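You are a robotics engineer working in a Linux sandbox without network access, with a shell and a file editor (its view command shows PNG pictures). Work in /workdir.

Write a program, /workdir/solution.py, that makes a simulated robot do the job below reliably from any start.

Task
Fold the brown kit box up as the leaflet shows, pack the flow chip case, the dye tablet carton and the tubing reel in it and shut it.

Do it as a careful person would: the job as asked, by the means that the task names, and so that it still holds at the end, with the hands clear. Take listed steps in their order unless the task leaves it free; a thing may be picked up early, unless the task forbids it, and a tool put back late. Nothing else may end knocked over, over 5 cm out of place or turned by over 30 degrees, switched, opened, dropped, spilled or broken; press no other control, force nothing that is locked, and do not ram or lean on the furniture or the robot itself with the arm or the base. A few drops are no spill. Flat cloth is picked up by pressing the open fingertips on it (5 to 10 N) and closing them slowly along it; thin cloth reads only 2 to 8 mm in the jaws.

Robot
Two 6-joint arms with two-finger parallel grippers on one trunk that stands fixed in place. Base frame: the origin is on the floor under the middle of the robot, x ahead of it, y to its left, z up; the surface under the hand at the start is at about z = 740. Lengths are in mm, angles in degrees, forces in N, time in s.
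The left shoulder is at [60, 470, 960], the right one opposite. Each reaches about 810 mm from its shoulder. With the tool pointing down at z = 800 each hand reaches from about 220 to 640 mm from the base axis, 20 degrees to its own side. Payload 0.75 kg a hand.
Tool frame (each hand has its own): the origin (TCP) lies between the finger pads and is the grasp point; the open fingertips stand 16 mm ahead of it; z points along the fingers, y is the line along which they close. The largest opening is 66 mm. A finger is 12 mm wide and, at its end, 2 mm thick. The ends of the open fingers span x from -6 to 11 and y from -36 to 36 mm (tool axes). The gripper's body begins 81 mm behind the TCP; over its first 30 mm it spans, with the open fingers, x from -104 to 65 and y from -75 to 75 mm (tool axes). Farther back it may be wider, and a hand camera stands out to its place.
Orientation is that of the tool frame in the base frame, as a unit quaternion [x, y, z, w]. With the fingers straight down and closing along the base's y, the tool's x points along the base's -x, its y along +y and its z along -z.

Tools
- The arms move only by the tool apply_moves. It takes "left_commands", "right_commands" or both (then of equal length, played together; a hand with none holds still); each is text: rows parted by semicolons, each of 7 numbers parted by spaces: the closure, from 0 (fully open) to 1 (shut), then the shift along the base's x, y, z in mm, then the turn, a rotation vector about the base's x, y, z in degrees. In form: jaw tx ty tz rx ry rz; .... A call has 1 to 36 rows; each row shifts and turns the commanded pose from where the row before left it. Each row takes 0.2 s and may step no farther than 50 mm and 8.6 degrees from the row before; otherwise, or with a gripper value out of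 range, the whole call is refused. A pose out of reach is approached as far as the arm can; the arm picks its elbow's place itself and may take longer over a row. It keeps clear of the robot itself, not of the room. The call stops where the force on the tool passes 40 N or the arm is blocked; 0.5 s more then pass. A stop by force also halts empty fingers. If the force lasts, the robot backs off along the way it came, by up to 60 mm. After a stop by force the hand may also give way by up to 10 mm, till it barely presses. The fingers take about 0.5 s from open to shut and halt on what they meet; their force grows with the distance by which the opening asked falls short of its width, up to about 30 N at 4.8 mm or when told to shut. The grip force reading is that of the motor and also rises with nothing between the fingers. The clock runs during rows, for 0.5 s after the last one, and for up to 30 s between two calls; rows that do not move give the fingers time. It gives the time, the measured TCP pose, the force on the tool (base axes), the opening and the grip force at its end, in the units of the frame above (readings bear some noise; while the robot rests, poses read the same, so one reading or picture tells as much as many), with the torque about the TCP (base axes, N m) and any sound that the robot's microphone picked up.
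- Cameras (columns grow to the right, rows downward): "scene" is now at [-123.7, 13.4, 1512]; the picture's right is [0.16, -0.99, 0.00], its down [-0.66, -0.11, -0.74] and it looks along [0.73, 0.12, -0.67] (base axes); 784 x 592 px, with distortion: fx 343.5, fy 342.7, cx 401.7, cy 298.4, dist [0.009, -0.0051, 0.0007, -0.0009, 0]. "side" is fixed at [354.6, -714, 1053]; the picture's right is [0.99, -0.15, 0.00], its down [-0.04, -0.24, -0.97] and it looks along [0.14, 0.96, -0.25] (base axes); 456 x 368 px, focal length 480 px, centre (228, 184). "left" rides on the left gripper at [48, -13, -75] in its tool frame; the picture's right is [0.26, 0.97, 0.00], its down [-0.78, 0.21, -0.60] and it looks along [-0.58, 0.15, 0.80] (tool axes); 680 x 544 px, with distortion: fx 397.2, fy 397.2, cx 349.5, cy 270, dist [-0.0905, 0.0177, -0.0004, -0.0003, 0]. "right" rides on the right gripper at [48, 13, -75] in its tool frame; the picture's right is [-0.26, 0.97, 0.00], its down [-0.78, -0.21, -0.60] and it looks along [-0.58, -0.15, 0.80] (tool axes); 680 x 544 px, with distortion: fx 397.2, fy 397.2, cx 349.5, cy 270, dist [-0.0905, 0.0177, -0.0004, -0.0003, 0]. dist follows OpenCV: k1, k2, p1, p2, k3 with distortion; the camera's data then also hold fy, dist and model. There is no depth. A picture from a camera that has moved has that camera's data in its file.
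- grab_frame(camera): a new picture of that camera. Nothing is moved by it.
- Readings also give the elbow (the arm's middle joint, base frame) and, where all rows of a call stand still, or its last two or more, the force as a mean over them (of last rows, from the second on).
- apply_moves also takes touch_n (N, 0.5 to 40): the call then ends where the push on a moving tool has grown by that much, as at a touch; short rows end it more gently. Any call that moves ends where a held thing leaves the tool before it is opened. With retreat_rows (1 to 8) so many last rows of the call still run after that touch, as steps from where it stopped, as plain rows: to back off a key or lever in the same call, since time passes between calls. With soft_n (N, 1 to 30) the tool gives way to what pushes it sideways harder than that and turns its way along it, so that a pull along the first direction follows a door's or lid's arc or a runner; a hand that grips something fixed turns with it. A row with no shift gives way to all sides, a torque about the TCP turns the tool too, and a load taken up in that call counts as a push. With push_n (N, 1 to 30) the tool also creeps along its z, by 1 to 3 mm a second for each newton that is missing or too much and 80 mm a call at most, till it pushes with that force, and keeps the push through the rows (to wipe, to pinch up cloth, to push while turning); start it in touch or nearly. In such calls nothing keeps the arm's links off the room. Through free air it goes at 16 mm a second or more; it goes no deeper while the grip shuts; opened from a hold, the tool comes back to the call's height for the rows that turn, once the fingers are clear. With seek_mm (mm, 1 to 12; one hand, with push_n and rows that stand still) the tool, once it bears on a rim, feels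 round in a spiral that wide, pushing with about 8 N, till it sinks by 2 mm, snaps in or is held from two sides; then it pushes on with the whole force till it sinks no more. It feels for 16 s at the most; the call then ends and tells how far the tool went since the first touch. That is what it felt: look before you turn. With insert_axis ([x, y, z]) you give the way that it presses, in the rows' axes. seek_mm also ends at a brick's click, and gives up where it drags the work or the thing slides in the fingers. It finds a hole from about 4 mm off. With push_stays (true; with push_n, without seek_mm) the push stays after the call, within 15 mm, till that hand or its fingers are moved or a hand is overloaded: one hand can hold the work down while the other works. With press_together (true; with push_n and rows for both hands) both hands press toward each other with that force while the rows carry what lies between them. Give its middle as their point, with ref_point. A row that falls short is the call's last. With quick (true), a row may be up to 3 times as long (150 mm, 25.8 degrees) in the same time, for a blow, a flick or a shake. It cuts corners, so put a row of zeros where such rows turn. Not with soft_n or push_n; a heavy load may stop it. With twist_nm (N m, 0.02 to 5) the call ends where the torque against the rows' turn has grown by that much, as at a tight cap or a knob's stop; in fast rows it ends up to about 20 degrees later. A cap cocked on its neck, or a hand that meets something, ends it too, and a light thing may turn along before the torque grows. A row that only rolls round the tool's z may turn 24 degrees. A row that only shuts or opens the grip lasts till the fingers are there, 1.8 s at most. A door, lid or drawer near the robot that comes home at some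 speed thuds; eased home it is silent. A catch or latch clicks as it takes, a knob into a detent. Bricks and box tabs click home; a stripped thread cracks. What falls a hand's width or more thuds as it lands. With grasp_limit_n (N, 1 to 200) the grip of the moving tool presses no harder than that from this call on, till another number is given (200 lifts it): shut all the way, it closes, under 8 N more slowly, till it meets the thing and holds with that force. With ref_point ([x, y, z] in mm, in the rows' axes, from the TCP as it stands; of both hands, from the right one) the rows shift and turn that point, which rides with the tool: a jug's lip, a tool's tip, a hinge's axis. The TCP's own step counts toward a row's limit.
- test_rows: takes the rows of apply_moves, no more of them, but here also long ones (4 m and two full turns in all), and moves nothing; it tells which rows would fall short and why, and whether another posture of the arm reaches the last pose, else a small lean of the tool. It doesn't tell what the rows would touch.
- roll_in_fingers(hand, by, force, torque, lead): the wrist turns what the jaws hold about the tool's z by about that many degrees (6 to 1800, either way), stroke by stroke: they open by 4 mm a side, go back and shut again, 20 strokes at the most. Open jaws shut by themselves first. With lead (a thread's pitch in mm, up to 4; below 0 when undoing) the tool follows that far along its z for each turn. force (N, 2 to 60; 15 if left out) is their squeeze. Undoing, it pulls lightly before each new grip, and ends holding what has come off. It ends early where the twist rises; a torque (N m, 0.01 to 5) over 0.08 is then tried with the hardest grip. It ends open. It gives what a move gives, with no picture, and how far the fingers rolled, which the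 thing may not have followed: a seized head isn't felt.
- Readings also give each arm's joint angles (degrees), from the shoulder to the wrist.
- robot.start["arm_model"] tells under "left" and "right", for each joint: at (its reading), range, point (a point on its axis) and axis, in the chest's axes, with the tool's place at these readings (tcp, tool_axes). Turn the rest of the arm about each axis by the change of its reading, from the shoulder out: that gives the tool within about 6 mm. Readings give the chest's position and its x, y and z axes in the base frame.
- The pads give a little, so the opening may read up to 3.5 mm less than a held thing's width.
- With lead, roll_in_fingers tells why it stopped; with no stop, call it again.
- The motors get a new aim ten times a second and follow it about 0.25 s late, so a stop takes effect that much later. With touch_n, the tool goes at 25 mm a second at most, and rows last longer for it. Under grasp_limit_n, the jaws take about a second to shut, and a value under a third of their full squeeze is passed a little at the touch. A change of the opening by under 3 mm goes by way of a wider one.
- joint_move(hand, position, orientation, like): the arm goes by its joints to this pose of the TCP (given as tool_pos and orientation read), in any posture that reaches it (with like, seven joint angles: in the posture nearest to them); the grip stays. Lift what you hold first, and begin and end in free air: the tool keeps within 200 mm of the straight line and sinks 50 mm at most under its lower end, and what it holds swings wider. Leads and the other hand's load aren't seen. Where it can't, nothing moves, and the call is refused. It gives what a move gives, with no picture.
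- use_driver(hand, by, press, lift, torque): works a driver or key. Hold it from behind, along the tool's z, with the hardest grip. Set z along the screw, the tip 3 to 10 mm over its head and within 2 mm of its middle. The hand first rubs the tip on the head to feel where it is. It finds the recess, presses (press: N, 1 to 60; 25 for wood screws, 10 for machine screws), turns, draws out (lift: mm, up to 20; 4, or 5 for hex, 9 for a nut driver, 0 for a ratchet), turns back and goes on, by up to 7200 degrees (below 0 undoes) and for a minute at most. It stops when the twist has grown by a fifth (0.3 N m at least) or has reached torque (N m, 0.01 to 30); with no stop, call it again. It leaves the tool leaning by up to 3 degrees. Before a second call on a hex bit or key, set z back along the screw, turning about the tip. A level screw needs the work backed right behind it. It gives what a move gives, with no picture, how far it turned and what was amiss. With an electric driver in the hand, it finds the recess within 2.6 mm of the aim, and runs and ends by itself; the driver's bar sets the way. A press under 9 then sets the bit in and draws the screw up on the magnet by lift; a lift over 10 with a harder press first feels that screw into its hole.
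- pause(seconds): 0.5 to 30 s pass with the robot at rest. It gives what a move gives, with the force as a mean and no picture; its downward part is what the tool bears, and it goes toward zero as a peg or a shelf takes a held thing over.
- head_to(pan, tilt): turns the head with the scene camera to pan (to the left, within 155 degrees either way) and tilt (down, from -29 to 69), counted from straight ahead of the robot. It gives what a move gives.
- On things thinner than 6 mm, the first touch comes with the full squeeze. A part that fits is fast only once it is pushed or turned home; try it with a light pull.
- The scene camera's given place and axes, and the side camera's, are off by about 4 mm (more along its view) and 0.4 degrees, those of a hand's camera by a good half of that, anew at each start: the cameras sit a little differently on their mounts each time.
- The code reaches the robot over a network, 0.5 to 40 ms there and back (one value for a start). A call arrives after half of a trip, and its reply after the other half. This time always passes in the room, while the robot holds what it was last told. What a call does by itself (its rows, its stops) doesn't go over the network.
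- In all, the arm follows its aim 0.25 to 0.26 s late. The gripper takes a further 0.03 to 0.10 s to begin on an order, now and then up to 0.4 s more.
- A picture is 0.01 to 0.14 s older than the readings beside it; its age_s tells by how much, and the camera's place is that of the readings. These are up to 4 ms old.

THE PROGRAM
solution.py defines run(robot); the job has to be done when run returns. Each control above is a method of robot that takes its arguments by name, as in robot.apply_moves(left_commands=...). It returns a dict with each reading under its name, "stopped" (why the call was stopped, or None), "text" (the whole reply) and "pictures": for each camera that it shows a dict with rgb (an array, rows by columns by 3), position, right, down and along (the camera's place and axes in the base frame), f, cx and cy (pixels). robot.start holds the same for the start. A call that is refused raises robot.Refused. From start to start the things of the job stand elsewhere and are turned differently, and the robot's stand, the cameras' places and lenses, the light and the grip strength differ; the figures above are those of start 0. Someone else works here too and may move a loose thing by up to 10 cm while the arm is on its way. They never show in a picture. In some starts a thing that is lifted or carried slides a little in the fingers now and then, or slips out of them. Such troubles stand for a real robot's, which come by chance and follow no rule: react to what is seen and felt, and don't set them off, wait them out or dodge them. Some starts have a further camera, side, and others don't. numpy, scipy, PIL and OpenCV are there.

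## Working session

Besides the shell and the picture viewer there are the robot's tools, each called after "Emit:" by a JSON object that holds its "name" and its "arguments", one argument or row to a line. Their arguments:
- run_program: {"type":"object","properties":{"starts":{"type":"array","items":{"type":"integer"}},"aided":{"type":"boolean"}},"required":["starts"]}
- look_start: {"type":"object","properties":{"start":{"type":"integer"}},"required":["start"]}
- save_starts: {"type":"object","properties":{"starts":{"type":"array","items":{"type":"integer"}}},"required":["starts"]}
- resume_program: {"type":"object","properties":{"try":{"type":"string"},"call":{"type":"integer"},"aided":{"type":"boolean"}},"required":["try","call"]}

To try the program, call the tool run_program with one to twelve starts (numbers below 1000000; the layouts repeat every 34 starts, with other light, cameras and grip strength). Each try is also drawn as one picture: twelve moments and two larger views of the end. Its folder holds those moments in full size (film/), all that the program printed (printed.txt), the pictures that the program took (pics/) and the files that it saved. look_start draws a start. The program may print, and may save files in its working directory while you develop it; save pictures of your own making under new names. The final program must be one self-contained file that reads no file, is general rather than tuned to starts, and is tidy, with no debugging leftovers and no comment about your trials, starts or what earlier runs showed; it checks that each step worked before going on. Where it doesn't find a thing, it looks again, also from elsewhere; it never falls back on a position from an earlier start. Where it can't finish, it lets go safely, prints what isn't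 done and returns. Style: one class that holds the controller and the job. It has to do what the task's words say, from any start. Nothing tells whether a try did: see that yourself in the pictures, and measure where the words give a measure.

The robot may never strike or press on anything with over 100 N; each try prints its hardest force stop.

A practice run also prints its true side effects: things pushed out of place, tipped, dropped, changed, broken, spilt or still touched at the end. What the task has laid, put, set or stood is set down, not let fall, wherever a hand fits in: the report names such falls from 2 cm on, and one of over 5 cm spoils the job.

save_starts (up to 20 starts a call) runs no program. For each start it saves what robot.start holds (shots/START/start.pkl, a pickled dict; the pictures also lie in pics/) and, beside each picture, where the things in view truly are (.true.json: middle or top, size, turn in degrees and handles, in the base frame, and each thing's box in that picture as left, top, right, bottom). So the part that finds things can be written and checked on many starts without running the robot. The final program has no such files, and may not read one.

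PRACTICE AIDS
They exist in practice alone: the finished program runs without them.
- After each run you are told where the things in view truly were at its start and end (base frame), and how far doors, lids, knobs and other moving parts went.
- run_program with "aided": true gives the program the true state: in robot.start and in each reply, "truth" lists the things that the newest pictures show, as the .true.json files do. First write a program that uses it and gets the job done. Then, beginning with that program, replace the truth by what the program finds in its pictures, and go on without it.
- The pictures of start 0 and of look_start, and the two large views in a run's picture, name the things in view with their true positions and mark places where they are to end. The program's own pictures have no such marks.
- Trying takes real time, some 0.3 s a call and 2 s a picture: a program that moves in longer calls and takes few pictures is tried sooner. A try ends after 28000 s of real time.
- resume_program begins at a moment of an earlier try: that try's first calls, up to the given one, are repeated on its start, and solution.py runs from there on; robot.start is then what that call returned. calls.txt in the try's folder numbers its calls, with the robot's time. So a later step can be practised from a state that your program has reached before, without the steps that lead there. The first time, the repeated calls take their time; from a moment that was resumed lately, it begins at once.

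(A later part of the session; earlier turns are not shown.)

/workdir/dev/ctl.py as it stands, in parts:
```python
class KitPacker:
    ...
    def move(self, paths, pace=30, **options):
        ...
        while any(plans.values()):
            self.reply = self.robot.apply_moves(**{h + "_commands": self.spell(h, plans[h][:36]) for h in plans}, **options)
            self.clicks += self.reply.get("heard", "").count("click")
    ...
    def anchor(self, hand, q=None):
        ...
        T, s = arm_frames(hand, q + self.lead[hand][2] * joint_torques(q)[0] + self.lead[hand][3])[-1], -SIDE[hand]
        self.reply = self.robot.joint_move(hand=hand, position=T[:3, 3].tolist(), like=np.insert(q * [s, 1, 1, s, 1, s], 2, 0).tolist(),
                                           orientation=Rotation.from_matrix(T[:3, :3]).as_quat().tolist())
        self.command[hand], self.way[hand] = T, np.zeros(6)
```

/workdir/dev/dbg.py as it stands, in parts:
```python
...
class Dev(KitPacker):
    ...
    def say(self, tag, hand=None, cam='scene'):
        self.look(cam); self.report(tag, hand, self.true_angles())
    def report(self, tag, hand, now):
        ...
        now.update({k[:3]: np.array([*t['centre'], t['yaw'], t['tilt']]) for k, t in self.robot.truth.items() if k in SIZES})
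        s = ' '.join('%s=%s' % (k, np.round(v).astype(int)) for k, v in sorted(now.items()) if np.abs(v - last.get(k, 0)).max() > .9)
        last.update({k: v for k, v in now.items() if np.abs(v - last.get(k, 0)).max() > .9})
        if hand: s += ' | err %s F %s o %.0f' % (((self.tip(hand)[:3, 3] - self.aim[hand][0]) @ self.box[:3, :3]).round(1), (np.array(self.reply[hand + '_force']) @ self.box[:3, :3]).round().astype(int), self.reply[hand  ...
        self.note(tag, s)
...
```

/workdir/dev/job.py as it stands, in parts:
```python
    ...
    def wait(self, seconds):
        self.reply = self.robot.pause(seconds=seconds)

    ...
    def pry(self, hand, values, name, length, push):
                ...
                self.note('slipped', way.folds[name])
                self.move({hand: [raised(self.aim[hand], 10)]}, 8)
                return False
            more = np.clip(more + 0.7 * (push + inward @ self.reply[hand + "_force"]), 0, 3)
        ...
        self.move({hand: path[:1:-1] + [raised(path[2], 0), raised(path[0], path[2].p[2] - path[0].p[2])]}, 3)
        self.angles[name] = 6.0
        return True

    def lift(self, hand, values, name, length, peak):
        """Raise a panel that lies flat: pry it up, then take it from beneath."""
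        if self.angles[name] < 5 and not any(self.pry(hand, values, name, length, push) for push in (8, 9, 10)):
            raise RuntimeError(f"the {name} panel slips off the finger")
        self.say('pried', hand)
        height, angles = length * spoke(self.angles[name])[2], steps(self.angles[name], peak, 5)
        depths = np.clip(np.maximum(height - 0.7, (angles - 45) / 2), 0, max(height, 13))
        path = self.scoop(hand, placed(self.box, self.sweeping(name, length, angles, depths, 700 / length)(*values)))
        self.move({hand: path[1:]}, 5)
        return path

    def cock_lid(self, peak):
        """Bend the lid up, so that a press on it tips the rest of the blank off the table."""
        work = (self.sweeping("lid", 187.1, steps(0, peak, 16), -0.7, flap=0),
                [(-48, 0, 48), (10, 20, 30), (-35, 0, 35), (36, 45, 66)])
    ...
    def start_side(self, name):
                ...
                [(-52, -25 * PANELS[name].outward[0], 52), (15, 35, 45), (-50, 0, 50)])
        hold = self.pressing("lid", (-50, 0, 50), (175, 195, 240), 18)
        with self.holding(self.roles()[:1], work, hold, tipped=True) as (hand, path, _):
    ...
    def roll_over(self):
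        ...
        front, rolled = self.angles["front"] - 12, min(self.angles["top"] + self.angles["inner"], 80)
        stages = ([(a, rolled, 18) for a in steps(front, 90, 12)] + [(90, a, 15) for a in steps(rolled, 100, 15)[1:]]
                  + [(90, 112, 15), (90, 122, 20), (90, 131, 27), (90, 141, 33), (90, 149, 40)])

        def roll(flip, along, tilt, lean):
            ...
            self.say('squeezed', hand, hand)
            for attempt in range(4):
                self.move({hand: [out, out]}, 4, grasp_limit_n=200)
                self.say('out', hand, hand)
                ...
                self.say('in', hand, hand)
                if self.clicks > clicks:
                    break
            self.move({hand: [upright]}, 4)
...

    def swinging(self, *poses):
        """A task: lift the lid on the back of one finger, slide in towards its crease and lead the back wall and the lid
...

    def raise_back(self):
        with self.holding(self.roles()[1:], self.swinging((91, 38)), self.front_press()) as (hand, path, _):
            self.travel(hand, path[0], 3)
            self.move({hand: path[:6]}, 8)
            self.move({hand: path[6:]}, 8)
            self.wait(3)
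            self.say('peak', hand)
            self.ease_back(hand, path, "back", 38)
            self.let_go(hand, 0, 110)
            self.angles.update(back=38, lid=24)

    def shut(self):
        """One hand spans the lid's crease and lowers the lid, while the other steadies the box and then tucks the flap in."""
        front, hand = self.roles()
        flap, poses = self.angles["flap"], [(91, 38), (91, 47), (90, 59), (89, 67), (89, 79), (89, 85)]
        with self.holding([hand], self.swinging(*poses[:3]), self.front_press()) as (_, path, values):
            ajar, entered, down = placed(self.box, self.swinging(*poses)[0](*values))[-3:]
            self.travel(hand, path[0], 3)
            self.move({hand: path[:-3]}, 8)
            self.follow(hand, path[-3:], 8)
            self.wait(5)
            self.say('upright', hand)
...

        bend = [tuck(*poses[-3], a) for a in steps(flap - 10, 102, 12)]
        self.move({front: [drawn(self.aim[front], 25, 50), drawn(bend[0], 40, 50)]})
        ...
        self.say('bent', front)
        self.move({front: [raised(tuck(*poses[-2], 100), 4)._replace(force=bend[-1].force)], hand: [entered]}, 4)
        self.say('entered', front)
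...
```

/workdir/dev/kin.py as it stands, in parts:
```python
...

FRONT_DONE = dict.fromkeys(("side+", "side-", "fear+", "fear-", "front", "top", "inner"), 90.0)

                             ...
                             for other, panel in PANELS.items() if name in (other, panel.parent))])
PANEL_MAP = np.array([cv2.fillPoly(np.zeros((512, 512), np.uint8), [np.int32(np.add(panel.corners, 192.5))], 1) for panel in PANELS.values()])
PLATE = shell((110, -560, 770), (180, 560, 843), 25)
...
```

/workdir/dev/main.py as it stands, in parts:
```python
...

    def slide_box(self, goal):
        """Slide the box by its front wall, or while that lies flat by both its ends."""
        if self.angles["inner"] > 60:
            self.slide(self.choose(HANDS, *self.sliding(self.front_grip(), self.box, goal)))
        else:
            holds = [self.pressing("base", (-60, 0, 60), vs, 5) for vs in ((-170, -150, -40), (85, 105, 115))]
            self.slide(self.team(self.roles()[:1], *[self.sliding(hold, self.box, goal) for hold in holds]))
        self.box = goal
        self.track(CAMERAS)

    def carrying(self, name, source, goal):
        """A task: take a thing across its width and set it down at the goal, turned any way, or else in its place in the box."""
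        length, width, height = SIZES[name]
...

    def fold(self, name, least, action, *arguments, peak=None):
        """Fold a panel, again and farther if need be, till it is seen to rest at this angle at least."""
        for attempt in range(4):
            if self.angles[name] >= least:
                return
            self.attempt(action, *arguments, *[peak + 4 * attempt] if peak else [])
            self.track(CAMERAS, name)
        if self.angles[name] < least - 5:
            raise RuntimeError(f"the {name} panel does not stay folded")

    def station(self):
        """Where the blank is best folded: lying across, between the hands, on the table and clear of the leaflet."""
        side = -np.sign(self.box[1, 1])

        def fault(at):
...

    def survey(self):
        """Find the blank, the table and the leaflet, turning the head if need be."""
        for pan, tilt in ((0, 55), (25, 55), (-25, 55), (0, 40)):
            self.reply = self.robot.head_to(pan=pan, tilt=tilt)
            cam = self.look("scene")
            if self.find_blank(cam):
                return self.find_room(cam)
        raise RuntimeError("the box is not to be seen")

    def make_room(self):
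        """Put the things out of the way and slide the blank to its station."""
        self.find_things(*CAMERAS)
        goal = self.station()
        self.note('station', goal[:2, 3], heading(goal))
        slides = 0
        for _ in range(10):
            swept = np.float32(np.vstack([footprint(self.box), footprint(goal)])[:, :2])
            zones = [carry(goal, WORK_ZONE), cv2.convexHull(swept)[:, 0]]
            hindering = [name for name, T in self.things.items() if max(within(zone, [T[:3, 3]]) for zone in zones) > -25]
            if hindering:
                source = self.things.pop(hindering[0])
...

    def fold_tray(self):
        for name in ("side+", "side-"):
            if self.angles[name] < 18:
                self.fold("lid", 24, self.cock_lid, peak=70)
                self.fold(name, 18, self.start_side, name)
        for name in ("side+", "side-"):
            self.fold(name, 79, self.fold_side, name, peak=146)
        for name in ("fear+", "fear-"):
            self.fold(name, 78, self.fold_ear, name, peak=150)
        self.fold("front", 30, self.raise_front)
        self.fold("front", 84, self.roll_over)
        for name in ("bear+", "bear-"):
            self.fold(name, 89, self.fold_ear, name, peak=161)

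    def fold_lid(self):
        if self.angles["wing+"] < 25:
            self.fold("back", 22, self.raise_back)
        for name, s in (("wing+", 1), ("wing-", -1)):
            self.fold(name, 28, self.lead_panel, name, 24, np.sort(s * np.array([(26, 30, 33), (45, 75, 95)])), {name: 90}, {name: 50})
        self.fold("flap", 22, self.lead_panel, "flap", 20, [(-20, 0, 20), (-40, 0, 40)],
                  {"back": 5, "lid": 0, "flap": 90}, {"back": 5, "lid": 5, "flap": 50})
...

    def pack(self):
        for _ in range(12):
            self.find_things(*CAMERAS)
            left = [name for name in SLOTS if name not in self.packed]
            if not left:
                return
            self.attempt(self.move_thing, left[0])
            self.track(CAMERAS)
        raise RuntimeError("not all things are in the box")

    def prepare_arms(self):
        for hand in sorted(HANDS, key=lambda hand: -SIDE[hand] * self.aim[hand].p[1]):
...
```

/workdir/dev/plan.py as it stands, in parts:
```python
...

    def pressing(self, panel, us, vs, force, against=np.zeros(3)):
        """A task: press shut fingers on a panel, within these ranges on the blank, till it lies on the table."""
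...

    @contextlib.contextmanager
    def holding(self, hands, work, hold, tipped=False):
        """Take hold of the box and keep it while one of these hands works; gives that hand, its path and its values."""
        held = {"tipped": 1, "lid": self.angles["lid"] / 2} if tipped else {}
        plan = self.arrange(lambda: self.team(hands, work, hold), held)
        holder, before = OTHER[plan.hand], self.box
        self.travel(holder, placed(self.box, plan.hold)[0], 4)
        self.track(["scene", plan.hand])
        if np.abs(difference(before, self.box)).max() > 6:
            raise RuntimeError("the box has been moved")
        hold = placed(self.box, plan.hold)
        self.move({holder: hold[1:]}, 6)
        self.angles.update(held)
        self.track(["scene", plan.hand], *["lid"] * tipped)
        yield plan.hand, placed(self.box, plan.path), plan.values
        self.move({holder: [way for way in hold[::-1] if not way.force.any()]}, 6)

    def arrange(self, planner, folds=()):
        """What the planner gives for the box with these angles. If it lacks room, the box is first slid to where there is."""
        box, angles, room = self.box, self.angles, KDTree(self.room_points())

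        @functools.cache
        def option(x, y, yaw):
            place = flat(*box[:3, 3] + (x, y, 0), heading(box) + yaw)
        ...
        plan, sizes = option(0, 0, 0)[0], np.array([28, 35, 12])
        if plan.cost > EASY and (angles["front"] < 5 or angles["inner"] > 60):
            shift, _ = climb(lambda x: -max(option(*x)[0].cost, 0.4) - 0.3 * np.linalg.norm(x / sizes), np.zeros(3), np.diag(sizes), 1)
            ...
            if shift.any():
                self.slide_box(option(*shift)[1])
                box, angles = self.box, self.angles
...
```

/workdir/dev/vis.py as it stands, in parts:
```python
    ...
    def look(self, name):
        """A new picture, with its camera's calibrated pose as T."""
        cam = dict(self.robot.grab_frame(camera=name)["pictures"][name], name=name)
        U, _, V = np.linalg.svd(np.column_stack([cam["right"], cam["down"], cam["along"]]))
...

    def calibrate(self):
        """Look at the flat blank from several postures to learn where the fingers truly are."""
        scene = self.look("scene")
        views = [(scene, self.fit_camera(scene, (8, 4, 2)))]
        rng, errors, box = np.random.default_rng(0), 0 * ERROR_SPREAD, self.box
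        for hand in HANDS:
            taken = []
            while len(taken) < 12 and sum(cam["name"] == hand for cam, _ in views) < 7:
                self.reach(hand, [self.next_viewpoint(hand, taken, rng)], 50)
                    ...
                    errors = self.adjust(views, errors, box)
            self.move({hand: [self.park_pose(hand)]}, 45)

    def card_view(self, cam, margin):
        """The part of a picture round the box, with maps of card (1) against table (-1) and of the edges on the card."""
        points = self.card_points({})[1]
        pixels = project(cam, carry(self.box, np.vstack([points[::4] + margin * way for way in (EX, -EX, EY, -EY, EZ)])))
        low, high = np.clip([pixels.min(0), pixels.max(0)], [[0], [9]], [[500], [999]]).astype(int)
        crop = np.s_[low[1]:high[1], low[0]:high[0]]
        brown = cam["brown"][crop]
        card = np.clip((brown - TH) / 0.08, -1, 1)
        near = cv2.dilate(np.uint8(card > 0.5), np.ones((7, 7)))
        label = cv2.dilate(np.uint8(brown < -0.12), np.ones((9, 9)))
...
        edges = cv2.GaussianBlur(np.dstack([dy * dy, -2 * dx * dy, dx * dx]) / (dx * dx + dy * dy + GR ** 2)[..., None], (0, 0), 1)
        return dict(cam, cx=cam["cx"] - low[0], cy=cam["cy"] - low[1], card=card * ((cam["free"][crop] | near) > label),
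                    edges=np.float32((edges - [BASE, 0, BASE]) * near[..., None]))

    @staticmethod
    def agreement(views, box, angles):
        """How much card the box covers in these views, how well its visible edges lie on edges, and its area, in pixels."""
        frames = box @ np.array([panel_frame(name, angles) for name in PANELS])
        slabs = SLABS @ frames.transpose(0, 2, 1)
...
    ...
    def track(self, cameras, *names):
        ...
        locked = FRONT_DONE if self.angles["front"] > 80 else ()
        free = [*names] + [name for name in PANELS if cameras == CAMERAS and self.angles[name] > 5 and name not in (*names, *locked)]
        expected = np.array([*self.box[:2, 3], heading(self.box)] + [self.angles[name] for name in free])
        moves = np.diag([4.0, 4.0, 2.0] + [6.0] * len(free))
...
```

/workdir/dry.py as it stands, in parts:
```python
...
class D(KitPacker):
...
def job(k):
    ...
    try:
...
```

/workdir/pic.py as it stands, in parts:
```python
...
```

View /tmp/m.png

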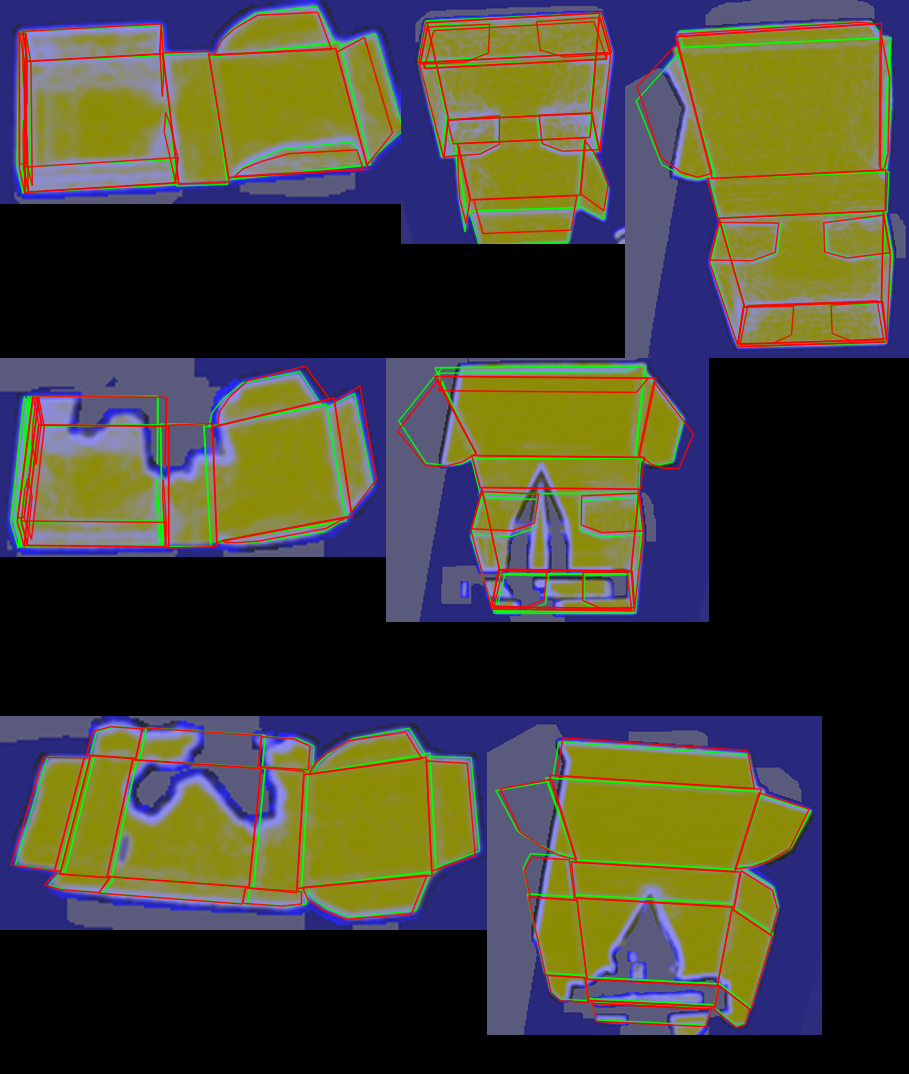

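```bash
cd /workdir && cat > p.py <<'P'
from ed import *
sub('vis','''        free = [*names] + [name for name in PANELS if cameras == CAMERAS and self.angles[name] > 5 and name not in (*names, *locked)]
''','''        bent = [name for name in PANELS if (self.angles[name] > 20 or name == "lid") and name not in (*names, *locked)]
        free = [*names] + bent * (cameras == CAMERAS)
''')
sub('vis','''        label = cv2.dilate(np.uint8(brown < -0.12), np.ones((9, 9)))
''','''        card = card + DIL * (cv2.dilate(card, np.ones((3, 3))) - card)
        known = (cam["free"][crop] | near) & cv2.erode(np.uint8(brown > -0.12), np.ones((9, 9)))
        for way in [self.aim[hand] for hand in HANDS if hand != cam["name"]]:
            for part in [shell(*corners, 999) @ way.R.T + way.p for corners in HAND] + [finger_corners(way, (0, 60, FINGER))]:
                cv2.fillConvexPoly(known, cv2.convexHull(np.int32(project(cam, part) - low)), 0)
''')
sub('vis','card=card * ((cam["free"][crop] | near) > label)','card=card * known')
sub('vis','* near[..., None]','* (near & known)[..., None]')
s=open('t13.py').read()
s=s.replace("    exec(os.environ.get('PRE',''))\n","    d.angles.update({k:v for k,v in A.items() if k=='back' and k not in names}); exec(os.environ.get('PRE',''))\n").replace("s.evals=0","s.evals=0; s.aim={h:Way(*w) for h,w in s.aim.items()}").replace("PRIOR2=.11,.04,.25,5,2,20,10","PRIOR2,DIL=.11,.04,.25,5,2,20,10,.4")
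open('t13.py','w').write(s)
P
python3 p.py; export OMP_NUM_THREADS=1; for P in "" "DIL=0" "DIL=.7;TH=.14" "SW=4" "EW=2.5" "EW=10"; do echo "== $P"; P=$P L=7 S=2 python3 t13.py 048_19 048_5 048_7 048_13 047_8| cut -c1-220 | tail -$([ -z "$P" ] && echo 30 || echo 3); done
```

```text
== 
048_5 970 3 ('back',) [ -0.  -19.9  -0.4] {} sc 0.75 from [ 4. 89.  1.]
048_13 643 3 ('flap',) [1.2 1.4 0.2] {'lid': '17-7'} sc 0.93 from [ 0. -0. -0.]
048_13 927 3 ('back',) [  1.3 -19.5   0.2] {} sc 0.76 from [ 4. 80.  1.]
2 cams n 99 pose mean [ 0.18  0.25 -0.01] rms [0.64 0.95 0.11] evals 67 t 0.4 min score 0.56
3 cams n 67 pose mean [ 0.35 -0.26  0.04] rms [0.72 3.51 0.14] evals 282 t 1.6 min score 0.75
front +2.0~5.9 inner +2.8~9.5 back -2.3~2.7 lid -0.9~6.1 flap +1.7~3.7 side+ +0.4~2.2 side- -0.8~1.1 fear+ +2.4~2.8 fear- -0.8~0.8 bear- -0.9~0.9 wing+ +0.8~1.1 wing- +0.3~1.0
== DIL=0
2 cams n 99 pose mean [ 0.1   0.18 -0.01] rms [0.69 0.95 0.11] evals 66 t 0.3 min score 0.55
3 cams n 67 pose mean [ 0.25 -0.27  0.06] rms [0.74 3.48 0.17] evals 283 t 1.4 min score 0.73
front +2.7~6.5 inner +2.4~9.1 back -1.9~2.8 lid -0.9~6.1 flap +1.3~3.6 side+ +0.5~1.8 side- -0.1~0.5 fear+ +2.8~2.8 fear- +0.3~0.6 bear- -0.9~0.9 wing+ +0.8~1.7 wing- +1.4~1.5
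== DIL=.7;TH=.14
2 cams n 99 pose mean [ 0.15  0.31 -0.01] rms [0.65 0.96 0.1 ] evals 67 t 0.3 min score 0.55
3 cams n 67 pose mean [ 0.3  -0.24  0.06] rms [0.72 3.53 0.15] evals 283 t 1.0 min score 0.74
front +3.5~5.9 inner +2.8~9.4 back -2.4~2.6 lid +0.0~6.1 flap +0.9~3.4 side+ +0.4~2.2 side- -0.8~1.1 fear+ +2.4~2.8 fear- -1.2~1.5 bear- -0.9~0.9 wing+ +0.8~1.1 wing- -0.1~0.3
== SW=4
2 cams n 99 pose mean [ 0.2   0.23 -0.01] rms [0.61 0.75 0.11] evals 67 t 0.2 min score 0.53
3 cams n 67 pose mean [ 0.36 -0.36  0.04] rms [0.68 3.54 0.15] evals 283 t 0.9 min score 0.75
front +2.4~5.5 inner +3.8~9.4 back -2.3~2.6 lid -0.8~5.2 flap +0.2~3.6 side+ +0.3~2.3 side- -0.8~1.1 fear+ +2.8~3.4 fear- +0.7~1.3 bear- -0.9~0.9 wing+ +0.8~1.1 wing- +0.0~1.0
== EW=2.5
2 cams n 99 pose mean [ 0.18  0.3  -0.01] rms [0.68 1.04 0.11] evals 66 t 0.2 min score 0.56
3 cams n 67 pose mean [ 0.34 -0.19  0.07] rms [0.79 3.53 0.16] evals 282 t 0.9 min score 0.74
front +2.0~5.6 inner +3.0~9.5 back -1.3~2.6 lid -0.8~6.1 flap +1.5~3.6 side+ +0.3~2.3 side- -0.4~0.5 fear+ +2.4~2.8 fear- -0.8~0.8 bear- -1.7~1.7 wing+ +0.8~1.1 wing- +0.7~1.6
== EW=10
2 cams n 99 pose mean [ 0.19  0.24 -0.01] rms [0.65 0.97 0.12] evals 67 t 0.2 min score 0.56
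3 cams n 67 pose mean [ 0.35 -0.3   0.03] rms [0.68 3.51 0.14] evals 284 t 0.9 min score 0.75
front +3.1~6.1 inner +2.6~9.4 back +1.1~1.3 lid -1.9~5.3 flap +1.2~3.3 side+ +0.4~2.3 side- -0.8~1.1 fear+ +2.8~2.8 fear- +0.3~0.6 bear- -0.9~0.9 wing+ +0.8~1.1 wing- -0.5~1.5
```

```bash
cd /workdir && cp -r dev old/dev_0700 && cat > p.py <<'P'
from ed import *
import re
# ---- tracker constants
put('vis','card_view','''
    def card_view(self, cam, margin):
        """The part of a picture round the box, with maps of card (1) against table (-1) and of the edges on the card."""
        points = self.card_points({})[1][::4]
        pixels = project(cam, carry(self.box, np.vstack([points + margin * way for way in (EX, -EX, EY, -EY, EZ)])))
        low, high = np.clip([pixels.min(0), pixels.max(0)], [[0], [9]], [[500], [999]]).astype(int)
        crop = np.s_[low[1]:high[1], low[0]:high[0]]
        brown = cam["brown"][crop]
        near = cv2.dilate(np.uint8(brown > 0.15), np.ones((7, 7)))
        known = (cam["free"][crop] | near) & cv2.erode(np.uint8(brown > -0.12), np.ones((9, 9)))
        for way in [self.aim[hand] for hand in HANDS if hand != cam["name"]]:
            for part in [shell(*corners, 999) @ way.R.T + way.p for corners in HAND] + [finger_corners(way, (0, 60, FINGER))]:
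                cv2.fillConvexPoly(known, cv2.convexHull(np.int32(project(cam, part) - low)), 0)
        dy, dx = np.gradient(np.log(cam["colour"][crop][..., 2]))
        edges = cv2.GaussianBlur(np.dstack([dy * dy, -2 * dx * dy, dx * dx]) / (dx * dx + dy * dy + 0.0016)[..., None], (0, 0), 1)
        weight = np.float32(known) * (4 if cam["name"] == "scene" else 1)
        return dict(cam, cx=cam["cx"] - low[0], cy=cam["cy"] - low[1], weight=weight,
                    card=np.clip((brown - 0.11) / 0.08, -1, 1) * weight,
                    edges=5 * (edges - np.float32([0.25, 0, 0.25])) * (near * weight)[..., None])
''')
put('vis','agreement','''
    def agreement(self, views, box, angles):
        """How much card the box covers in these views, how well its visible cut edges lie on edges, and its area."""
        frames = box @ np.array([panel_frame(name, angles) for name in PANELS])
        slabs = SLABS @ frames.transpose(0, 2, 1)
        ends = CUT_EDGES[:, 1:].reshape(-1, 2, 4) @ frames[CUT_EDGES[:, 0].astype(int)].transpose(0, 2, 1)
        unfolded = np.linalg.inv(frames)[:, :3] + np.outer([MAP_ORIGIN, MAP_ORIGIN, -CARD / 2], [0, 0, 0, 1])
        middles, total = unfolded @ ends[:, 0].T, np.zeros(3)
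        for cam in views:
            stencil = np.zeros(cam["card"].shape, np.uint8)
            for corners in np.int32(16 * project(cam, slabs[..., :3])):
                cv2.fillConvexPoly(stencil, cv2.convexHull(corners), 1, shift=4)
            eye = unfolded @ cam["T"][:, 3]
            share = eye[:, 2:] / (eye[:, 2:] - middles[:, 2] + 1e-9)
            panel, edge = np.nonzero((share > 0) & (share < 0.994))
            crossing = eye[panel] + share[panel, edge, None] * (middles[panel, :, edge] - eye[panel])
            u, v, _ = np.clip(crossing, 0, 511).astype(int).T
            pixels = project(cam, np.delete(ends, edge[PANEL_MAPS[panel, v, u] > 0], 0)[..., :3])
            x, y = (pixels[:, 1] - pixels[:, 0]).T
            along = np.column_stack([x * x, x * y, y * y]) / (np.hypot(x, y)[:, None] + 1e-9)
            card, area = (cv2.countNonZero(stencil) * cv2.mean(cam[layer], stencil)[0] for layer in ("card", "weight"))
            total += card, np.sum(along * self.sample(cam["edges"], pixels[None, :, 0])), area
        return total
''')
sub('kin','PANEL_MAP = np.array([cv2.fillPoly(np.zeros((512, 512), np.uint8), [np.int32(np.add(panel.corners, 192.5))], 1) for panel in PANELS.values()])',
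'''MAP_ORIGIN = 192.5
PANEL_MAPS = np.array([cv2.fillPoly(np.zeros((512, 512), np.uint8), [np.int32(np.add(panel.corners, MAP_ORIGIN))], 1)
                       for panel in PANELS.values()])''')
sub('kin','FRONT_DONE = ','''# The creases that move when one of them is folded.
CHAINS = {"front": ("front", "inner", "top"), **dict.fromkeys(("back", "lid", "flap"), ("back", "lid", "flap"))}
FRONT_DONE = ''')
put('vis','track','''
    def track(self, pictures, *names):
        """Fit the box's place and the angles of its creases to pictures; the named creases may stand at any angle.

        False if the box is not to be made out in them."""
        locked = FRONT_DONE if self.angles["front"] > 80 else ()
        bent = [name for name in PANELS if (self.angles[name] > 20 or name == "lid") and name not in (*names, *locked)]
        free = [*names] + bent * (len(pictures) == len(CAMERAS))
        expected = np.array([*self.box[:2, 3], heading(self.box)] + [self.angles[name] for name in free])
        moves = np.diag([4.0, 4.0, 2.0] + [6.0] * len(free))
        trades = [moves[k] * a - moves[k + 1] * b for k in range(3, 2 + len(names)) for a, b in ((1, 1.25), (0.5, 2))]

        def state(x):
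            return flat(x[0], x[1], self.box[2, 3], x[2]), {**self.angles, **dict(zip(free, x[3:]))}

        def score(x):
            named, others = np.split(((x - expected)[3:] / 4) ** 2, [len(names)])
            doubt = 35 * np.log1p(named).sum() + 15 * others.sum() + 50 * np.sum((x[3:] - np.clip(x[3:], -2, 110)) ** 2)
            return self.agreement(views, *state(x))[:2].sum() - doubt

        views = [self.card_view(pictures[0], 130)]
        x = climb(score, expected, 4 * moves[:3], 3)[0]
        places = [x] + [expected] * int(np.abs(x - expected).max() > 4)
        views = [self.card_view(cam, 20 + 45 * bool(names) + np.abs(x - expected)[:3] @ [1, 1, 4]) for cam in pictures]
        scan = itertools.product(range(0, 111, 10 if names[1:] else 4), repeat=len(names[:2]))
        x = max(places + [np.r_[x[:3], angles, x[3 + len(angles):]] for angles in scan for x in places], key=score)
        if names[2:]:
            x = max([x] + [np.r_[x[:5], angle, x[6:]] for angle in range(0, 111, 10)], key=score)
        found = state(climb(score, x, np.vstack([moves, *trades]), 4)[0])
        card, _, area = self.agreement(views, *found)
        self.score = card / max(area, 1)
        if card > 0.6 * area:
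            self.box, self.angles = found
            self.angles.update(FRONT_DONE if self.angles["front"] > 80 else {})
        return card > 0.6 * area
''')
# ---- robot calls
put('ctl','call','''
    def call(self, control, **arguments):
        try:
            return getattr(self.robot, control)(**arguments)
        except self.robot.Refused as refusal:
            raise RuntimeError(f"{control} was refused: {refusal}") from None
''',after='__init__')
sub('ctl','self.robot.apply_moves(**','self.call("apply_moves", **')
sub('ctl','''self.reply = self.robot.joint_move(hand=hand, position=T[:3, 3].tolist(), like=np.insert(q * [s, 1, 1, s, 1, s], 2, 0).tolist(),
                                           orientation''','''self.reply = self.call("joint_move", hand=hand, like=np.insert(q * [s, 1, 1, s, 1, s], 2, 0).tolist(),
                               position=T[:3, 3].tolist(), orientation''')
sub('vis','self.robot.grab_frame(camera=name)','self.call("grab_frame", camera=name)')
sub('job','self.robot.pause(seconds=seconds)','self.call("pause", seconds=seconds)')
# ---- calibration
sub('vis','''        """Look at the flat blank from several postures to learn where the fingers truly are."""
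        scene = self.look("scene")
        views = [(scene, self.fit_camera(scene, (8, 4, 2)))]
''','''        """Look at the flat blank from several postures to learn where the fingers truly are.

        False if too little of it was seen, or if it has been moved meanwhile."""
        views = [(scene, self.fit_camera(scene, (8, 4, 2)))]
        if views[0][1] is None:
            return False
''')
sub('vis','def calibrate(self):','def calibrate(self, scene):')
sub('vis','''            self.move({hand: [self.park_pose(hand)]}, 45)
''','''            self.move({hand: [self.park_pose(hand)]}, 45)
            before = self.box
            seen = self.track([self.look("scene")]) and sum(cam["name"] == hand for cam, _ in views) > 3
            if not seen or np.abs(difference(before, self.box) * [1, 1, 0, 0, 0, 3]).max() > 3:
                return False
            self.box = before
        return True
''')
# ---- holds
put('plan','pressing','''
    def pressing(self, panel, us, vs, force, against=np.zeros(3), opening=0.0):
        """A task: press the fingertips on a panel, within these ranges on the blank, till it lies on the table."""
        lifted = [self.angles["back"], self.angles["lid"] + 6] if panel == "lid" else [0, 0]
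        stages = [{"tipped": 0, "back": a, "lid": b} for a, b in steps(lifted, [0, 0], 12) if b > 8]

        def make(flip, u, v, lean_x, lean_y=0, twist=0):
            way = Way(np.array([u, v, CARD]), leaning(flip, lean_x, lean_y, twist), opening)
            way = raised(way, CARD - lowest(way))
            down = [way._replace(p=carry(panel_frame(panel, folds), way.p), folds=folds) for folds in stages]
            return [raised((down + [way])[0], 8), *down, way, way._replace(force=-force * EZ),
                    way._replace(force=against - force * EZ)]
        return make, [us, vs, *LEANS[:1 if opening else 3]]
''')
put('plan','holding','''
    @contextlib.contextmanager
    def holding(self, hands, work, hold, tipped=False):
        """Take hold of the box and keep it while one of these hands works; gives that hand, its path and its values."""
        held = {"tipped": 1, "back": -2.0, "lid": (self.angles["lid"] + self.angles["back"]) / 2} if tipped else {}
        plan = self.arrange(lambda: self.team(hands, work, hold), held)
        holder = OTHER[plan.hand]
        self.travel(holder, placed(self.box, plan.hold)[0], 4)
        self.confirm_box(plan.hand)
        hold = placed(self.box, plan.hold)
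        self.move({holder: hold[1:]}, 6)
        self.angles.update(held)
        self.track([self.look("scene"), self.look(plan.hand)], *["lid"] * tipped)
        yield plan.hand, placed(self.box, plan.path), plan.values
        self.move({holder: [way for way in hold[::-1] if not way.force.any()]}, 6)

    def confirm_box(self, *hands):
        """Make sure, just before touching it, that the box is still where it was."""
        before = self.box
        if not self.track([self.look(camera) for camera in ("scene", *hands)]) or np.abs(difference(before, self.box)).max() > 7:
            self.box = before
            raise RuntimeError("the box has been moved")
''')
sub('plan','if plan.cost > EASY and (angles["front"] < 5 or angles["inner"] > 60):','if plan.cost > EASY:')
# ---- job
sub('job','''                self.move({hand: [raised(self.aim[hand], 10)]}, 8)
                return False''','''                self.move({hand: [raised(self.aim[hand], 10)]}, 8)
                return False''')
put('job','lift','''
    def lift(self, hand, values, name, length, peak):
        """Raise a panel that lies flat: pry it up, then take it from beneath."""
        if self.angles[name] < 5:
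            any(self.pry(hand, values, name, length, push) for push in (8, 9, 10))
            self.angles[name] = 6.0
        self.say('pried', hand)
        angles = steps(min(self.angles[name], 6), peak, 5)
        height = length * spoke(angles[0])[2]
        depths = np.clip(np.maximum(height - 0.7, (angles - 45) / 2), 0, max(height, 13))
        path = self.scoop(hand, placed(self.box, self.sweeping(name, length, angles, depths, 700 / length)(*values)))
        self.move({hand: path[1:]}, 5)
        return path
''')
sub('job','''        self.angles[name] = 6.0
        return True''','''        return True''')
sub('job','self.pressing("lid", (-50, 0, 50), (175, 195, 240), 18)','self.pressing("lid", (-35, 0, 35), (175, 195, 240), 26, opening=OPENING)')
sub('job','''        stages = ([(a, rolled, 18) for a in steps(front, 90, 12)] + [(90, a, 15) for a in steps(rolled, 100, 15)[1:]]
                  + [(90, 112, 15), (90, 122, 20), (90, 131, 27), (90, 141, 33), (90, 149, 40)])
''','''        # While the inner wall presses the ears down, the front wall stands off them, or it would jam the sides.
        stages = [(np.interp(b, (57, 70, 100, 122), (90, 82, 83, 90)), b, np.interp(b, (112, 122, 149), (15, 20, 40)))
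                  for b in (*steps(rolled, 100, 13), 112, 122, 131, 141, 149)]
        stages[:1] = [(a, rolled, 18) for a in steps(front, stages[0][0], 12)]
''')
sub('job','if self.clicks > clicks:\n                    break','if self.clicks > clicks + 1:\n                    break')
sub('job','for attempt in range(4):\n                self.move({hand: [out','for _ in range(4):\n                self.move({hand: [out')
put('job','swinging','''
    def swinging(self, rest, *poses):
        """A task: lift the lid on the back of the shut fingers, slide them in to its crease and push the back wall upright,
        the lid resting at this angle. Then span the crease and lead the back wall and the lid through these angles."""
        H, back, lid, stages = self.hinge("back"), self.angles["back"], self.angles["lid"], []
        length, low = 143 if self.angles["flap"] > 30 else 187, steps(lid, 74 - back, 9) if back + lid < 66 else []
        keys = ([(back, a, np.interp(back + a, (10, 45, 75), (25, 50, 84)), 0) for a in low]
                + [(a, max(74 - a, rest), length - np.interp(a, (0, 50, 90), (32, 20, 8)), 0) for a in steps(back, 91, 10)]
                + [(*angles, length - 50, OPENING) for angles in poses])
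        for back, lid, depth, opening in keys:
            folds, slope = {"back": back, "lid": lid, **{n: self.angles[n] for n in ("flap", "wing+", "wing-")}}, back + lid
            end = carry(inverse(H) @ panel_frame("lid", folds), [0, PANELS["lid"].crease[1] + length, 0])
            face, depth = np.interp(slope, (14, 40, 129, 157), (40, 34, 34, 45)), min(depth, end[2] - 8) if slope < 60 else depth
            lever = length - depth + (0 if opening else 51 * spoke(lid)[0])
            stages.append((end - depth * spoke(max(slope, face + 22)) - TIP_THICKNESS * spoke(face + 90), face, opening,
                           150 / lever * spoke(np.interp(slope, (0, 138, 149), (90, 228, 270))), folds))

        def make(flip, along, lean):
            path = [jaws(H, point + along * EY, face, lean, flip, opening, 1, force, folds)
                    for point, face, opening, force, folds in stages]
            return [shifted(path[0], 40 * H[:3, 0])] + path
        return make, [(-25, 0, 25), (-25, 0, 25)]
''')
put('job','raise_back','''
    def raise_back(self):
        hold = self.pressing("base", (-45, 0, 45), (-40, -20, 20), 22, 3 * EY)
        with self.holding(self.roles()[1:], self.swinging(22), hold) as (hand, path, _):
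            self.travel(hand, path[0], 3)
            self.move({hand: path[:-9]}, 8)
            self.say('deep', hand)
            self.move({hand: path[-9:-2]}, 6)
            self.follow(hand, path[-2:] + path[-1:], 6)
            self.wait(8)
            self.say('peak', hand)
            self.ease_back(hand, path[-7:], "back", 38)
            self.let_go(hand, 0, 70)
            self.angles["lid"] = 26.0
''')
sub('job','''        flap, poses = self.angles["flap"], [(91, 38), (91, 47), (90, 59), (89, 67), (89, 79), (89, 85)]
        with self.holding([hand], self.swinging(*poses[:3]), self.front_press()) as (_, path, values):
            ajar, entered, down = placed(self.box, self.swinging(*poses)[0](*values))[-3:]
            self.travel(hand, path[0], 3)
            self.move({hand: path[:-3]}, 8)
            self.follow(hand, path[-3:], 8)
''','''        lid, flap, poses = self.angles["lid"], self.angles["flap"], [(91, 47), (90, 59), (89, 67), (89, 79), (89, 85)]
        with self.holding([hand], self.swinging(lid, *poses[:2]), self.front_press()) as (_, path, values):
            ajar, entered, down = placed(self.box, self.swinging(lid, *poses)[0](*values))[-3:]
            self.travel(hand, path[0], 3)
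            self.move({hand: path[:-3]}, 6)
            self.follow(hand, path[-3:-2], 6)
            self.say('backup', hand)
            self.follow(hand, path[-3:], 5)
''')
sub('job','tuck(*poses[-3], a)','tuck(*poses[2], a)'); sub('job','tuck(*poses[-2], 100)','tuck(*poses[3], 100)')
# ---- main
sub('main','''            self.travel(hand, path[0], 3)
        self.move(paths, 6)''','''            self.travel(hand, path[0], 3)
        self.confirm_box()
        self.move(paths, 6)''')
put('main','slide_box','''
    def slide_box(self, goal):
        """Slide the box by its front wall, or till that is locked with a hand pressed on either end."""
        if self.angles["front"] > 80:
            self.slide(self.choose(HANDS, *self.sliding(self.front_grip(), self.box, goal)))
        else:
            ends = (-170, -150, -40) if self.angles["front"] < 8 else (-45, -35, -10), (85, 105, 115)
            holds = [self.sliding(self.pressing("base", (-60, 0, 60), vs, 5), self.box, goal) for vs in ends]
            self.slide(self.team(self.roles()[:1], *holds))
        self.box = goal
        self.observe()
''')
put('main','find_things','''
    def find_things(self, pictures):
        """Note where these pictures show the things, and which of them lie in the box, clear of the lid's wings and flap."""
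        for name in SIZES:
            found = next((T for T in (self.find_thing(cam, name) for cam in pictures) if T is not None), None)
            if found is not None:
                inside = np.abs(carry(inverse(self.box) @ found, corners_of(name))[:, :2] - (0, 7)).max(0) < (76, 70)
                self.things[name], self.packed = found, self.packed | {name} if inside.all() else self.packed - {name}
            elif name not in self.packed:
                self.things.pop(name, None)

    def observe(self, *names):
        """Look at the box and the things with all cameras, turning the head if need be. True if one has been moved."""
        before = {"box": self.box, **{name: T for name, T in self.things.items() if name not in self.packed}}
        for pan, tilt in GAZES[::-1]:
            pictures = [self.look(camera) for camera in CAMERAS]
            if self.track(pictures, *names) or any(self.track(pictures, *CHAINS[name]) for name in ("back", "front")):
                if len(self.packed) < len(SIZES):
                    self.find_things(pictures)
                now = {**before, "box": self.box, **self.things}
                return any(np.linalg.norm((now[name] - T)[:3, 3]) > 30 for name, T in before.items())
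            self.reply = self.call("head_to", pan=pan, tilt=tilt)
        raise RuntimeError("the box is not to be seen")

    def search(self, name):
        """Look for a thing from above the different parts of the table."""
        for y, hand in itertools.product((100, 300, 500), HANDS):
            if name not in self.things:
                R = turn(EY, -25) @ turn(EZ, 180 - 30 * SIDE[hand]) @ DOWN
                with contextlib.suppress(RuntimeError):
                    self.travel(hand, Way(np.array([400.0, SIDE[hand] * y, 1010]), R), 50)
                    self.find_things([self.look(hand), self.look("scene")])
                self.park(hand)
        if name not in self.things:
            raise RuntimeError(f"the {name} is not to be seen")
''')
put('main','fold','''
    def fold(self, name, least, action, *arguments, peak=None):
        """Fold a panel, again and farther if need be, till it is seen to rest at this angle at least."""
        more = 0
        for _ in range(5):
            if self.angles[name] >= least - more / 2:
                return
            self.attempt(action, *arguments, *[peak + more] if peak else [])
            if self.observe(*CHAINS.get(name, [name])) and self.angles["back"] < 80:
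                self.make_room()
            more += 4 * (self.angles[name] > least - 12)
        if self.angles[name] < least - more / 2:
            raise RuntimeError(f"the {name} panel does not stay folded")
''')
put('main','survey','''
    def survey(self):
        """Find the blank, the table and the leaflet and calibrate the arms, turning the head if need be."""
        for hand in sorted(HANDS, key=lambda hand: -SIDE[hand] * self.aim[hand].p[1]):
            self.aim[hand] = self.park_pose(hand)
            self.posture[hand] = self.solve(hand, self.aim[hand])
            self.anchor(hand, self.posture[hand])
        for pan, tilt in GAZES[:1] + GAZES:
            self.reply = self.call("head_to", pan=pan, tilt=tilt)
            scene = self.look("scene")
            if self.find_blank(scene):
                self.find_room(scene)
                if self.calibrate(scene):
                    return self.observe()
        raise RuntimeError("the box is not to be seen")
''')
sub('kin','CELL = ','GAZES = [(0, 55), (25, 55), (-25, 55), (0, 40)]\nCELL = ')
sub('main','''        self.find_things(*CAMERAS)
        goal = self.station()''','''        goal = self.station()''')
sub('main','''            hindering = [name for name, T in self.things.items() if max(''','''            hindering = [name for name, T in self.things.items()
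                         if name not in self.packed and max(''')
sub('main','''                return
            self.find_things(*CAMERAS)''','''                return
            self.observe()''')
put('main','fold_tray','''
    def fold_tray(self):
        sides = ("side-", "side+") if self.box[0, 0] < 0 else ("side+", "side-")
        for name in sides:
            if self.angles[name] < 18:
                self.fold("lid", 13, self.cock_lid, peak=70)
                self.fold(name, 18, self.start_side, name)
            self.fold(name, 79, self.fold_side, name, peak=146)
        for name in ("fear+", "fear-"):
            self.fold(name, 78, self.fold_ear, name, peak=150)
        self.fold("front", 28, self.raise_front)
        self.fold("front", 89, self.roll_over)
        for name in ("bear+", "bear-"):
            self.fold(name, 88, self.fold_ear, name, peak=161)
''')
sub('main','self.fold("back", 22, self.raise_back)','self.fold("back", 30, self.raise_back)',0)
sub('main','self.fold("flap", 22,','self.fold("flap", 30,')
put('main','pack','''
    def pack(self):
        for _ in range(12):
            left = [name for name in SLOTS if name not in self.packed]
            if not left:
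                return
            self.search(left[0])
            self.attempt(self.move_thing, left[0])
            self.observe()
        raise RuntimeError("not all things are in the box")
''')
put('main','prepare_arms','''
    def do_job(self):
        stages = {"finding the box": self.survey, "making room": self.make_room, "folding the walls": self.fold_tray,
                  "folding the lid": self.fold_lid, "packing": self.pack, "shutting": lambda: self.fold("lid", 86, self.shut)}
        for done, stage in enumerate(stages.values()):
            try:
                stage()
            except RuntimeError as reason:
                self.withdraw()
                with contextlib.suppress(RuntimeError):
                    self.park(*HANDS)
                return print(f"Not done: {', '.join(list(stages)[done:])} ({reason}).")
        print("The box is folded, packed and shut.")
''')
# ---- debug harness
put('dbg','track','''
    def track(self, pictures, *names):
        seen = {}
        for s in self.shots[-len(pictures):]: seen.update(s['truth']); s['track'] = (tuple(c['name'] for c in pictures), names)
        ok = super().track(pictures, *names)
        if not ok or self.score < .8: self.note('TRACK', ok, self.score)
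        if 'brown kit box' in seen and self.things:
            box, angles = self.box, dict(self.angles); self.cheat(seen); e = difference(self.box, box)[[0, 1, 5]]; A = truth_angles(seen)
            bad = {k: round(angles[k] - v) for k, v in A.items() if abs(angles[k] - v) > (15 if k in ('top', 'inner') else 7)}
            if len(pictures) == 3: self.report('=>', None, A)
            if np.abs(e).max() > 3 or bad and len(pictures) == 3: self.note('ERR', e.round(), *['%s%+d' % kv for kv in bad.items()])
            self.box, self.angles = box, angles
        elif len(pictures) == 3:
            last = self.__dict__.setdefault('said', {}); now = dict(self.angles, box=np.array([*self.box[:2, 3], heading(self.box)]))
            new = {k: v for k, v in now.items() if np.abs(v - last.get(k, 0)).max() > 3.5}; last.update(new)
            self.note('~>', *['%s=%s' % (k, np.round(v).astype(int)) for k, v in new.items()])
        return ok
    def observe(self, *names):
        r = super().observe(*names); self.mark(str(self.robot.n)); r and self.note('MOVED'); len(self.things) < 3 and self.note('things', list(self.things)); return r
''')
sub('dbg','''        self.look(cam); self.report''','''        if self.robot.truth: self.look(cam); self.report''')
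sub('dbg','''for k, v in sorted(now.items()) if np.abs(v - last.get(k, 0)).max() > .9)''','''for k, v in sorted(now.items()) if np.abs(wrap(v - last.get(k, 0))).max() > 2.4)''')
sub('dbg','''np.abs(v - last.get(k, 0)).max() > .9})''','''np.abs(wrap(v - last.get(k, 0))).max() > 2.4})''')
sub('dbg','''self.box[:3, :3]).round(1), (np.array(self.reply[hand + '_force']) @ self.box[:3, :3]).round().astype(int), self.reply''','''self.box[:3, :3]).round().astype(int), (np.array(self.reply[hand + '_force']) @ self.box[:3, :3]).round().astype(int), self.reply''')
open('e23.py','w').write('''def experiment(d):
    if not RESUME:
        d.survey(); d.note('cal', d.residual); d.make_room()
    d.fold_tray(); d.fold_lid(); d.pack()
    d.fold('lid', 86, d.shut); d.note('END', d.reply.get('time_s'))
''')
s=open('dry.py').read()
s=s.replace("learn_lag=say=track=check_grip=lambda *a,**k:None","learn_lag=say=check_grip=lambda *a,**k:None\n    track=lambda *a:True\n    def look(s,n): return KitPacker.look(s,n)")
s=s.replace("d.calibrate=lambda:0; d.prepare_arms(); d.look=d.find_blank=lambda *a:True","d.calibrate=lambda c: setattr(d,'look',lambda *a:True) or True; d.survey()").replace("{'back':36,'lid':24}","{'back':50,'lid':26}").replace("'back':36,'lid':24","'back':50,'lid':26").replace("'lid':lid-5","'lid':lid*.63").replace("{'lid':38}","{'lid':34}")
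s=s.replace("'back':4,'lid':25}","'back':0,'lid':17}").replace("'lid':lid-4","'lid':8")
open('dry.py','w').write(s)
s=open('t13.py').read().replace("KitPacker.track(d,cams,*names)","KitPacker.track(d,[d.look(c) for c in cams],*names)"); open('t13.py','w').write(s)
s=open('t14.py').read().replace("KitPacker.track(d,cams,*names)","KitPacker.track(d,[d.look(c) for c in cams],*names)"); open('t14.py','w').write(s)
P
python3 p.py; export OMP_NUM_THREADS=1; V=1 W=900 python3 dry.py 19 7; L=7 S=3 python3 t13.py 048_19 048_5 048_7 048_13 | cut -c1-200
```

```text
19 (99s): @380,60,180 move_t:tubin=0.0 slide_:/slide=0.1 cock_l:=0.1 start_:side-=0.1 fold_s:side-=0.3 start_:side+<1.7 28,0,0> start_:side+/slide=0.0 start_:side+=0.1 fold_s:side+=0.5 fold_e:fear+=0.1 fold_e:fear-=0.9 raise_:=0.1 roll_o:=0.7 fold_e:bear+=0.2 fold_e:bear-=0.1 raise_:<1.0 0,35,0> raise_:/slide=0.1 raise_:=0.4 lead_p:wing+=0.1 lead_p:wing-<3.8 -84,-35,0> lead_p:wing-/slide=0.1 lead_p:wing-=0.4 [lead_p:wing- SETBACK no reach to [[427.0, -] lead_p:wing-=0.4 [lead_p:wing- SETBACK no reach to [[427.0, -] lead_p:wing-=0.4 [lead_p:wing- SETBACK no reach to [[427.0, -] lead_p:wing-=0.4 [lead_p:wing- SETBACK no reach to [[427.0, -] lead_p:wing-=0.4 [lead_p:wing- SETBACK no reach to [[427.0, -] [lead_p:wing- EXC RuntimeError('the wing- panel does not stay folded') [('fold', 1550), ('fold_lid', 1620)]]
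7 (76s): @390,-60,0 move_t:flow =0.0 move_t:dye t=0.0 slide_:/slide=0.1 cock_l:=0.0 start_:side+=0.2 fold_s:side+=0.2 start_:side-=0.8 fold_s:side-=0.4 fold_e:fear+=0.6 fold_e:fear-=0.5 raise_:=0.1 roll_o:=0.7 fold_e:bear+=0.1 fold_e:bear-=0.2 raise_:<1.0 0,0,12> raise_:/slide=0.1 raise_:=0.3 lead_p:wing+=0.6 [lead_p:wing+ SETBACK no reach to [[466.0, 7] lead_p:wing+=0.6 [lead_p:wing+ SETBACK no reach to [[466.0, 7] lead_p:wing+=0.6 [lead_p:wing+ SETBACK no reach to [[465.0, 7] lead_p:wing+=0.6 [lead_p:wing+ SETBACK no reach to [[465.0, 7] lead_p:wing+=0.6 [lead_p:wing+ SETBACK no reach to [[466.0, 7] [lead_p:wing+ EXC RuntimeError('the wing+ panel does not stay folded') [('fold', 1550), ('fold_lid', 1620)]]
048_13 682 3 ('wing+',) [1.3 3.1 0.6] {'flap': '43+7'} sc 0.96 from [-0.  0.  0.]
048_13 927 3 ('back',) [  1.3 -20.    0.4] {} sc 0.85 from [ 4. 80.  1.]
2 cams n 57 pose mean [-0.15  0.1  -0.01] rms [0.54 0.84 0.11] evals 0 t 0.2 min score 0.83
3 cams n 46 pose mean [0.77 0.11 0.08] rms [0.95 3.19 0.19] evals 0 t 0.8 min score 0.84
front +0.5~5.1 inner -2.8~3.2 back -0.0~2.9 lid +0.3~1.3 flap +0.2~2.1 side+ +0.2~0.8 side- +0.7~1.0 fear+ -0.9~1.2 fear- +0.3~0.6 bear- -0.9~0.9 wing+ +0.0~1.9 wing- +1.1~1.3
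```

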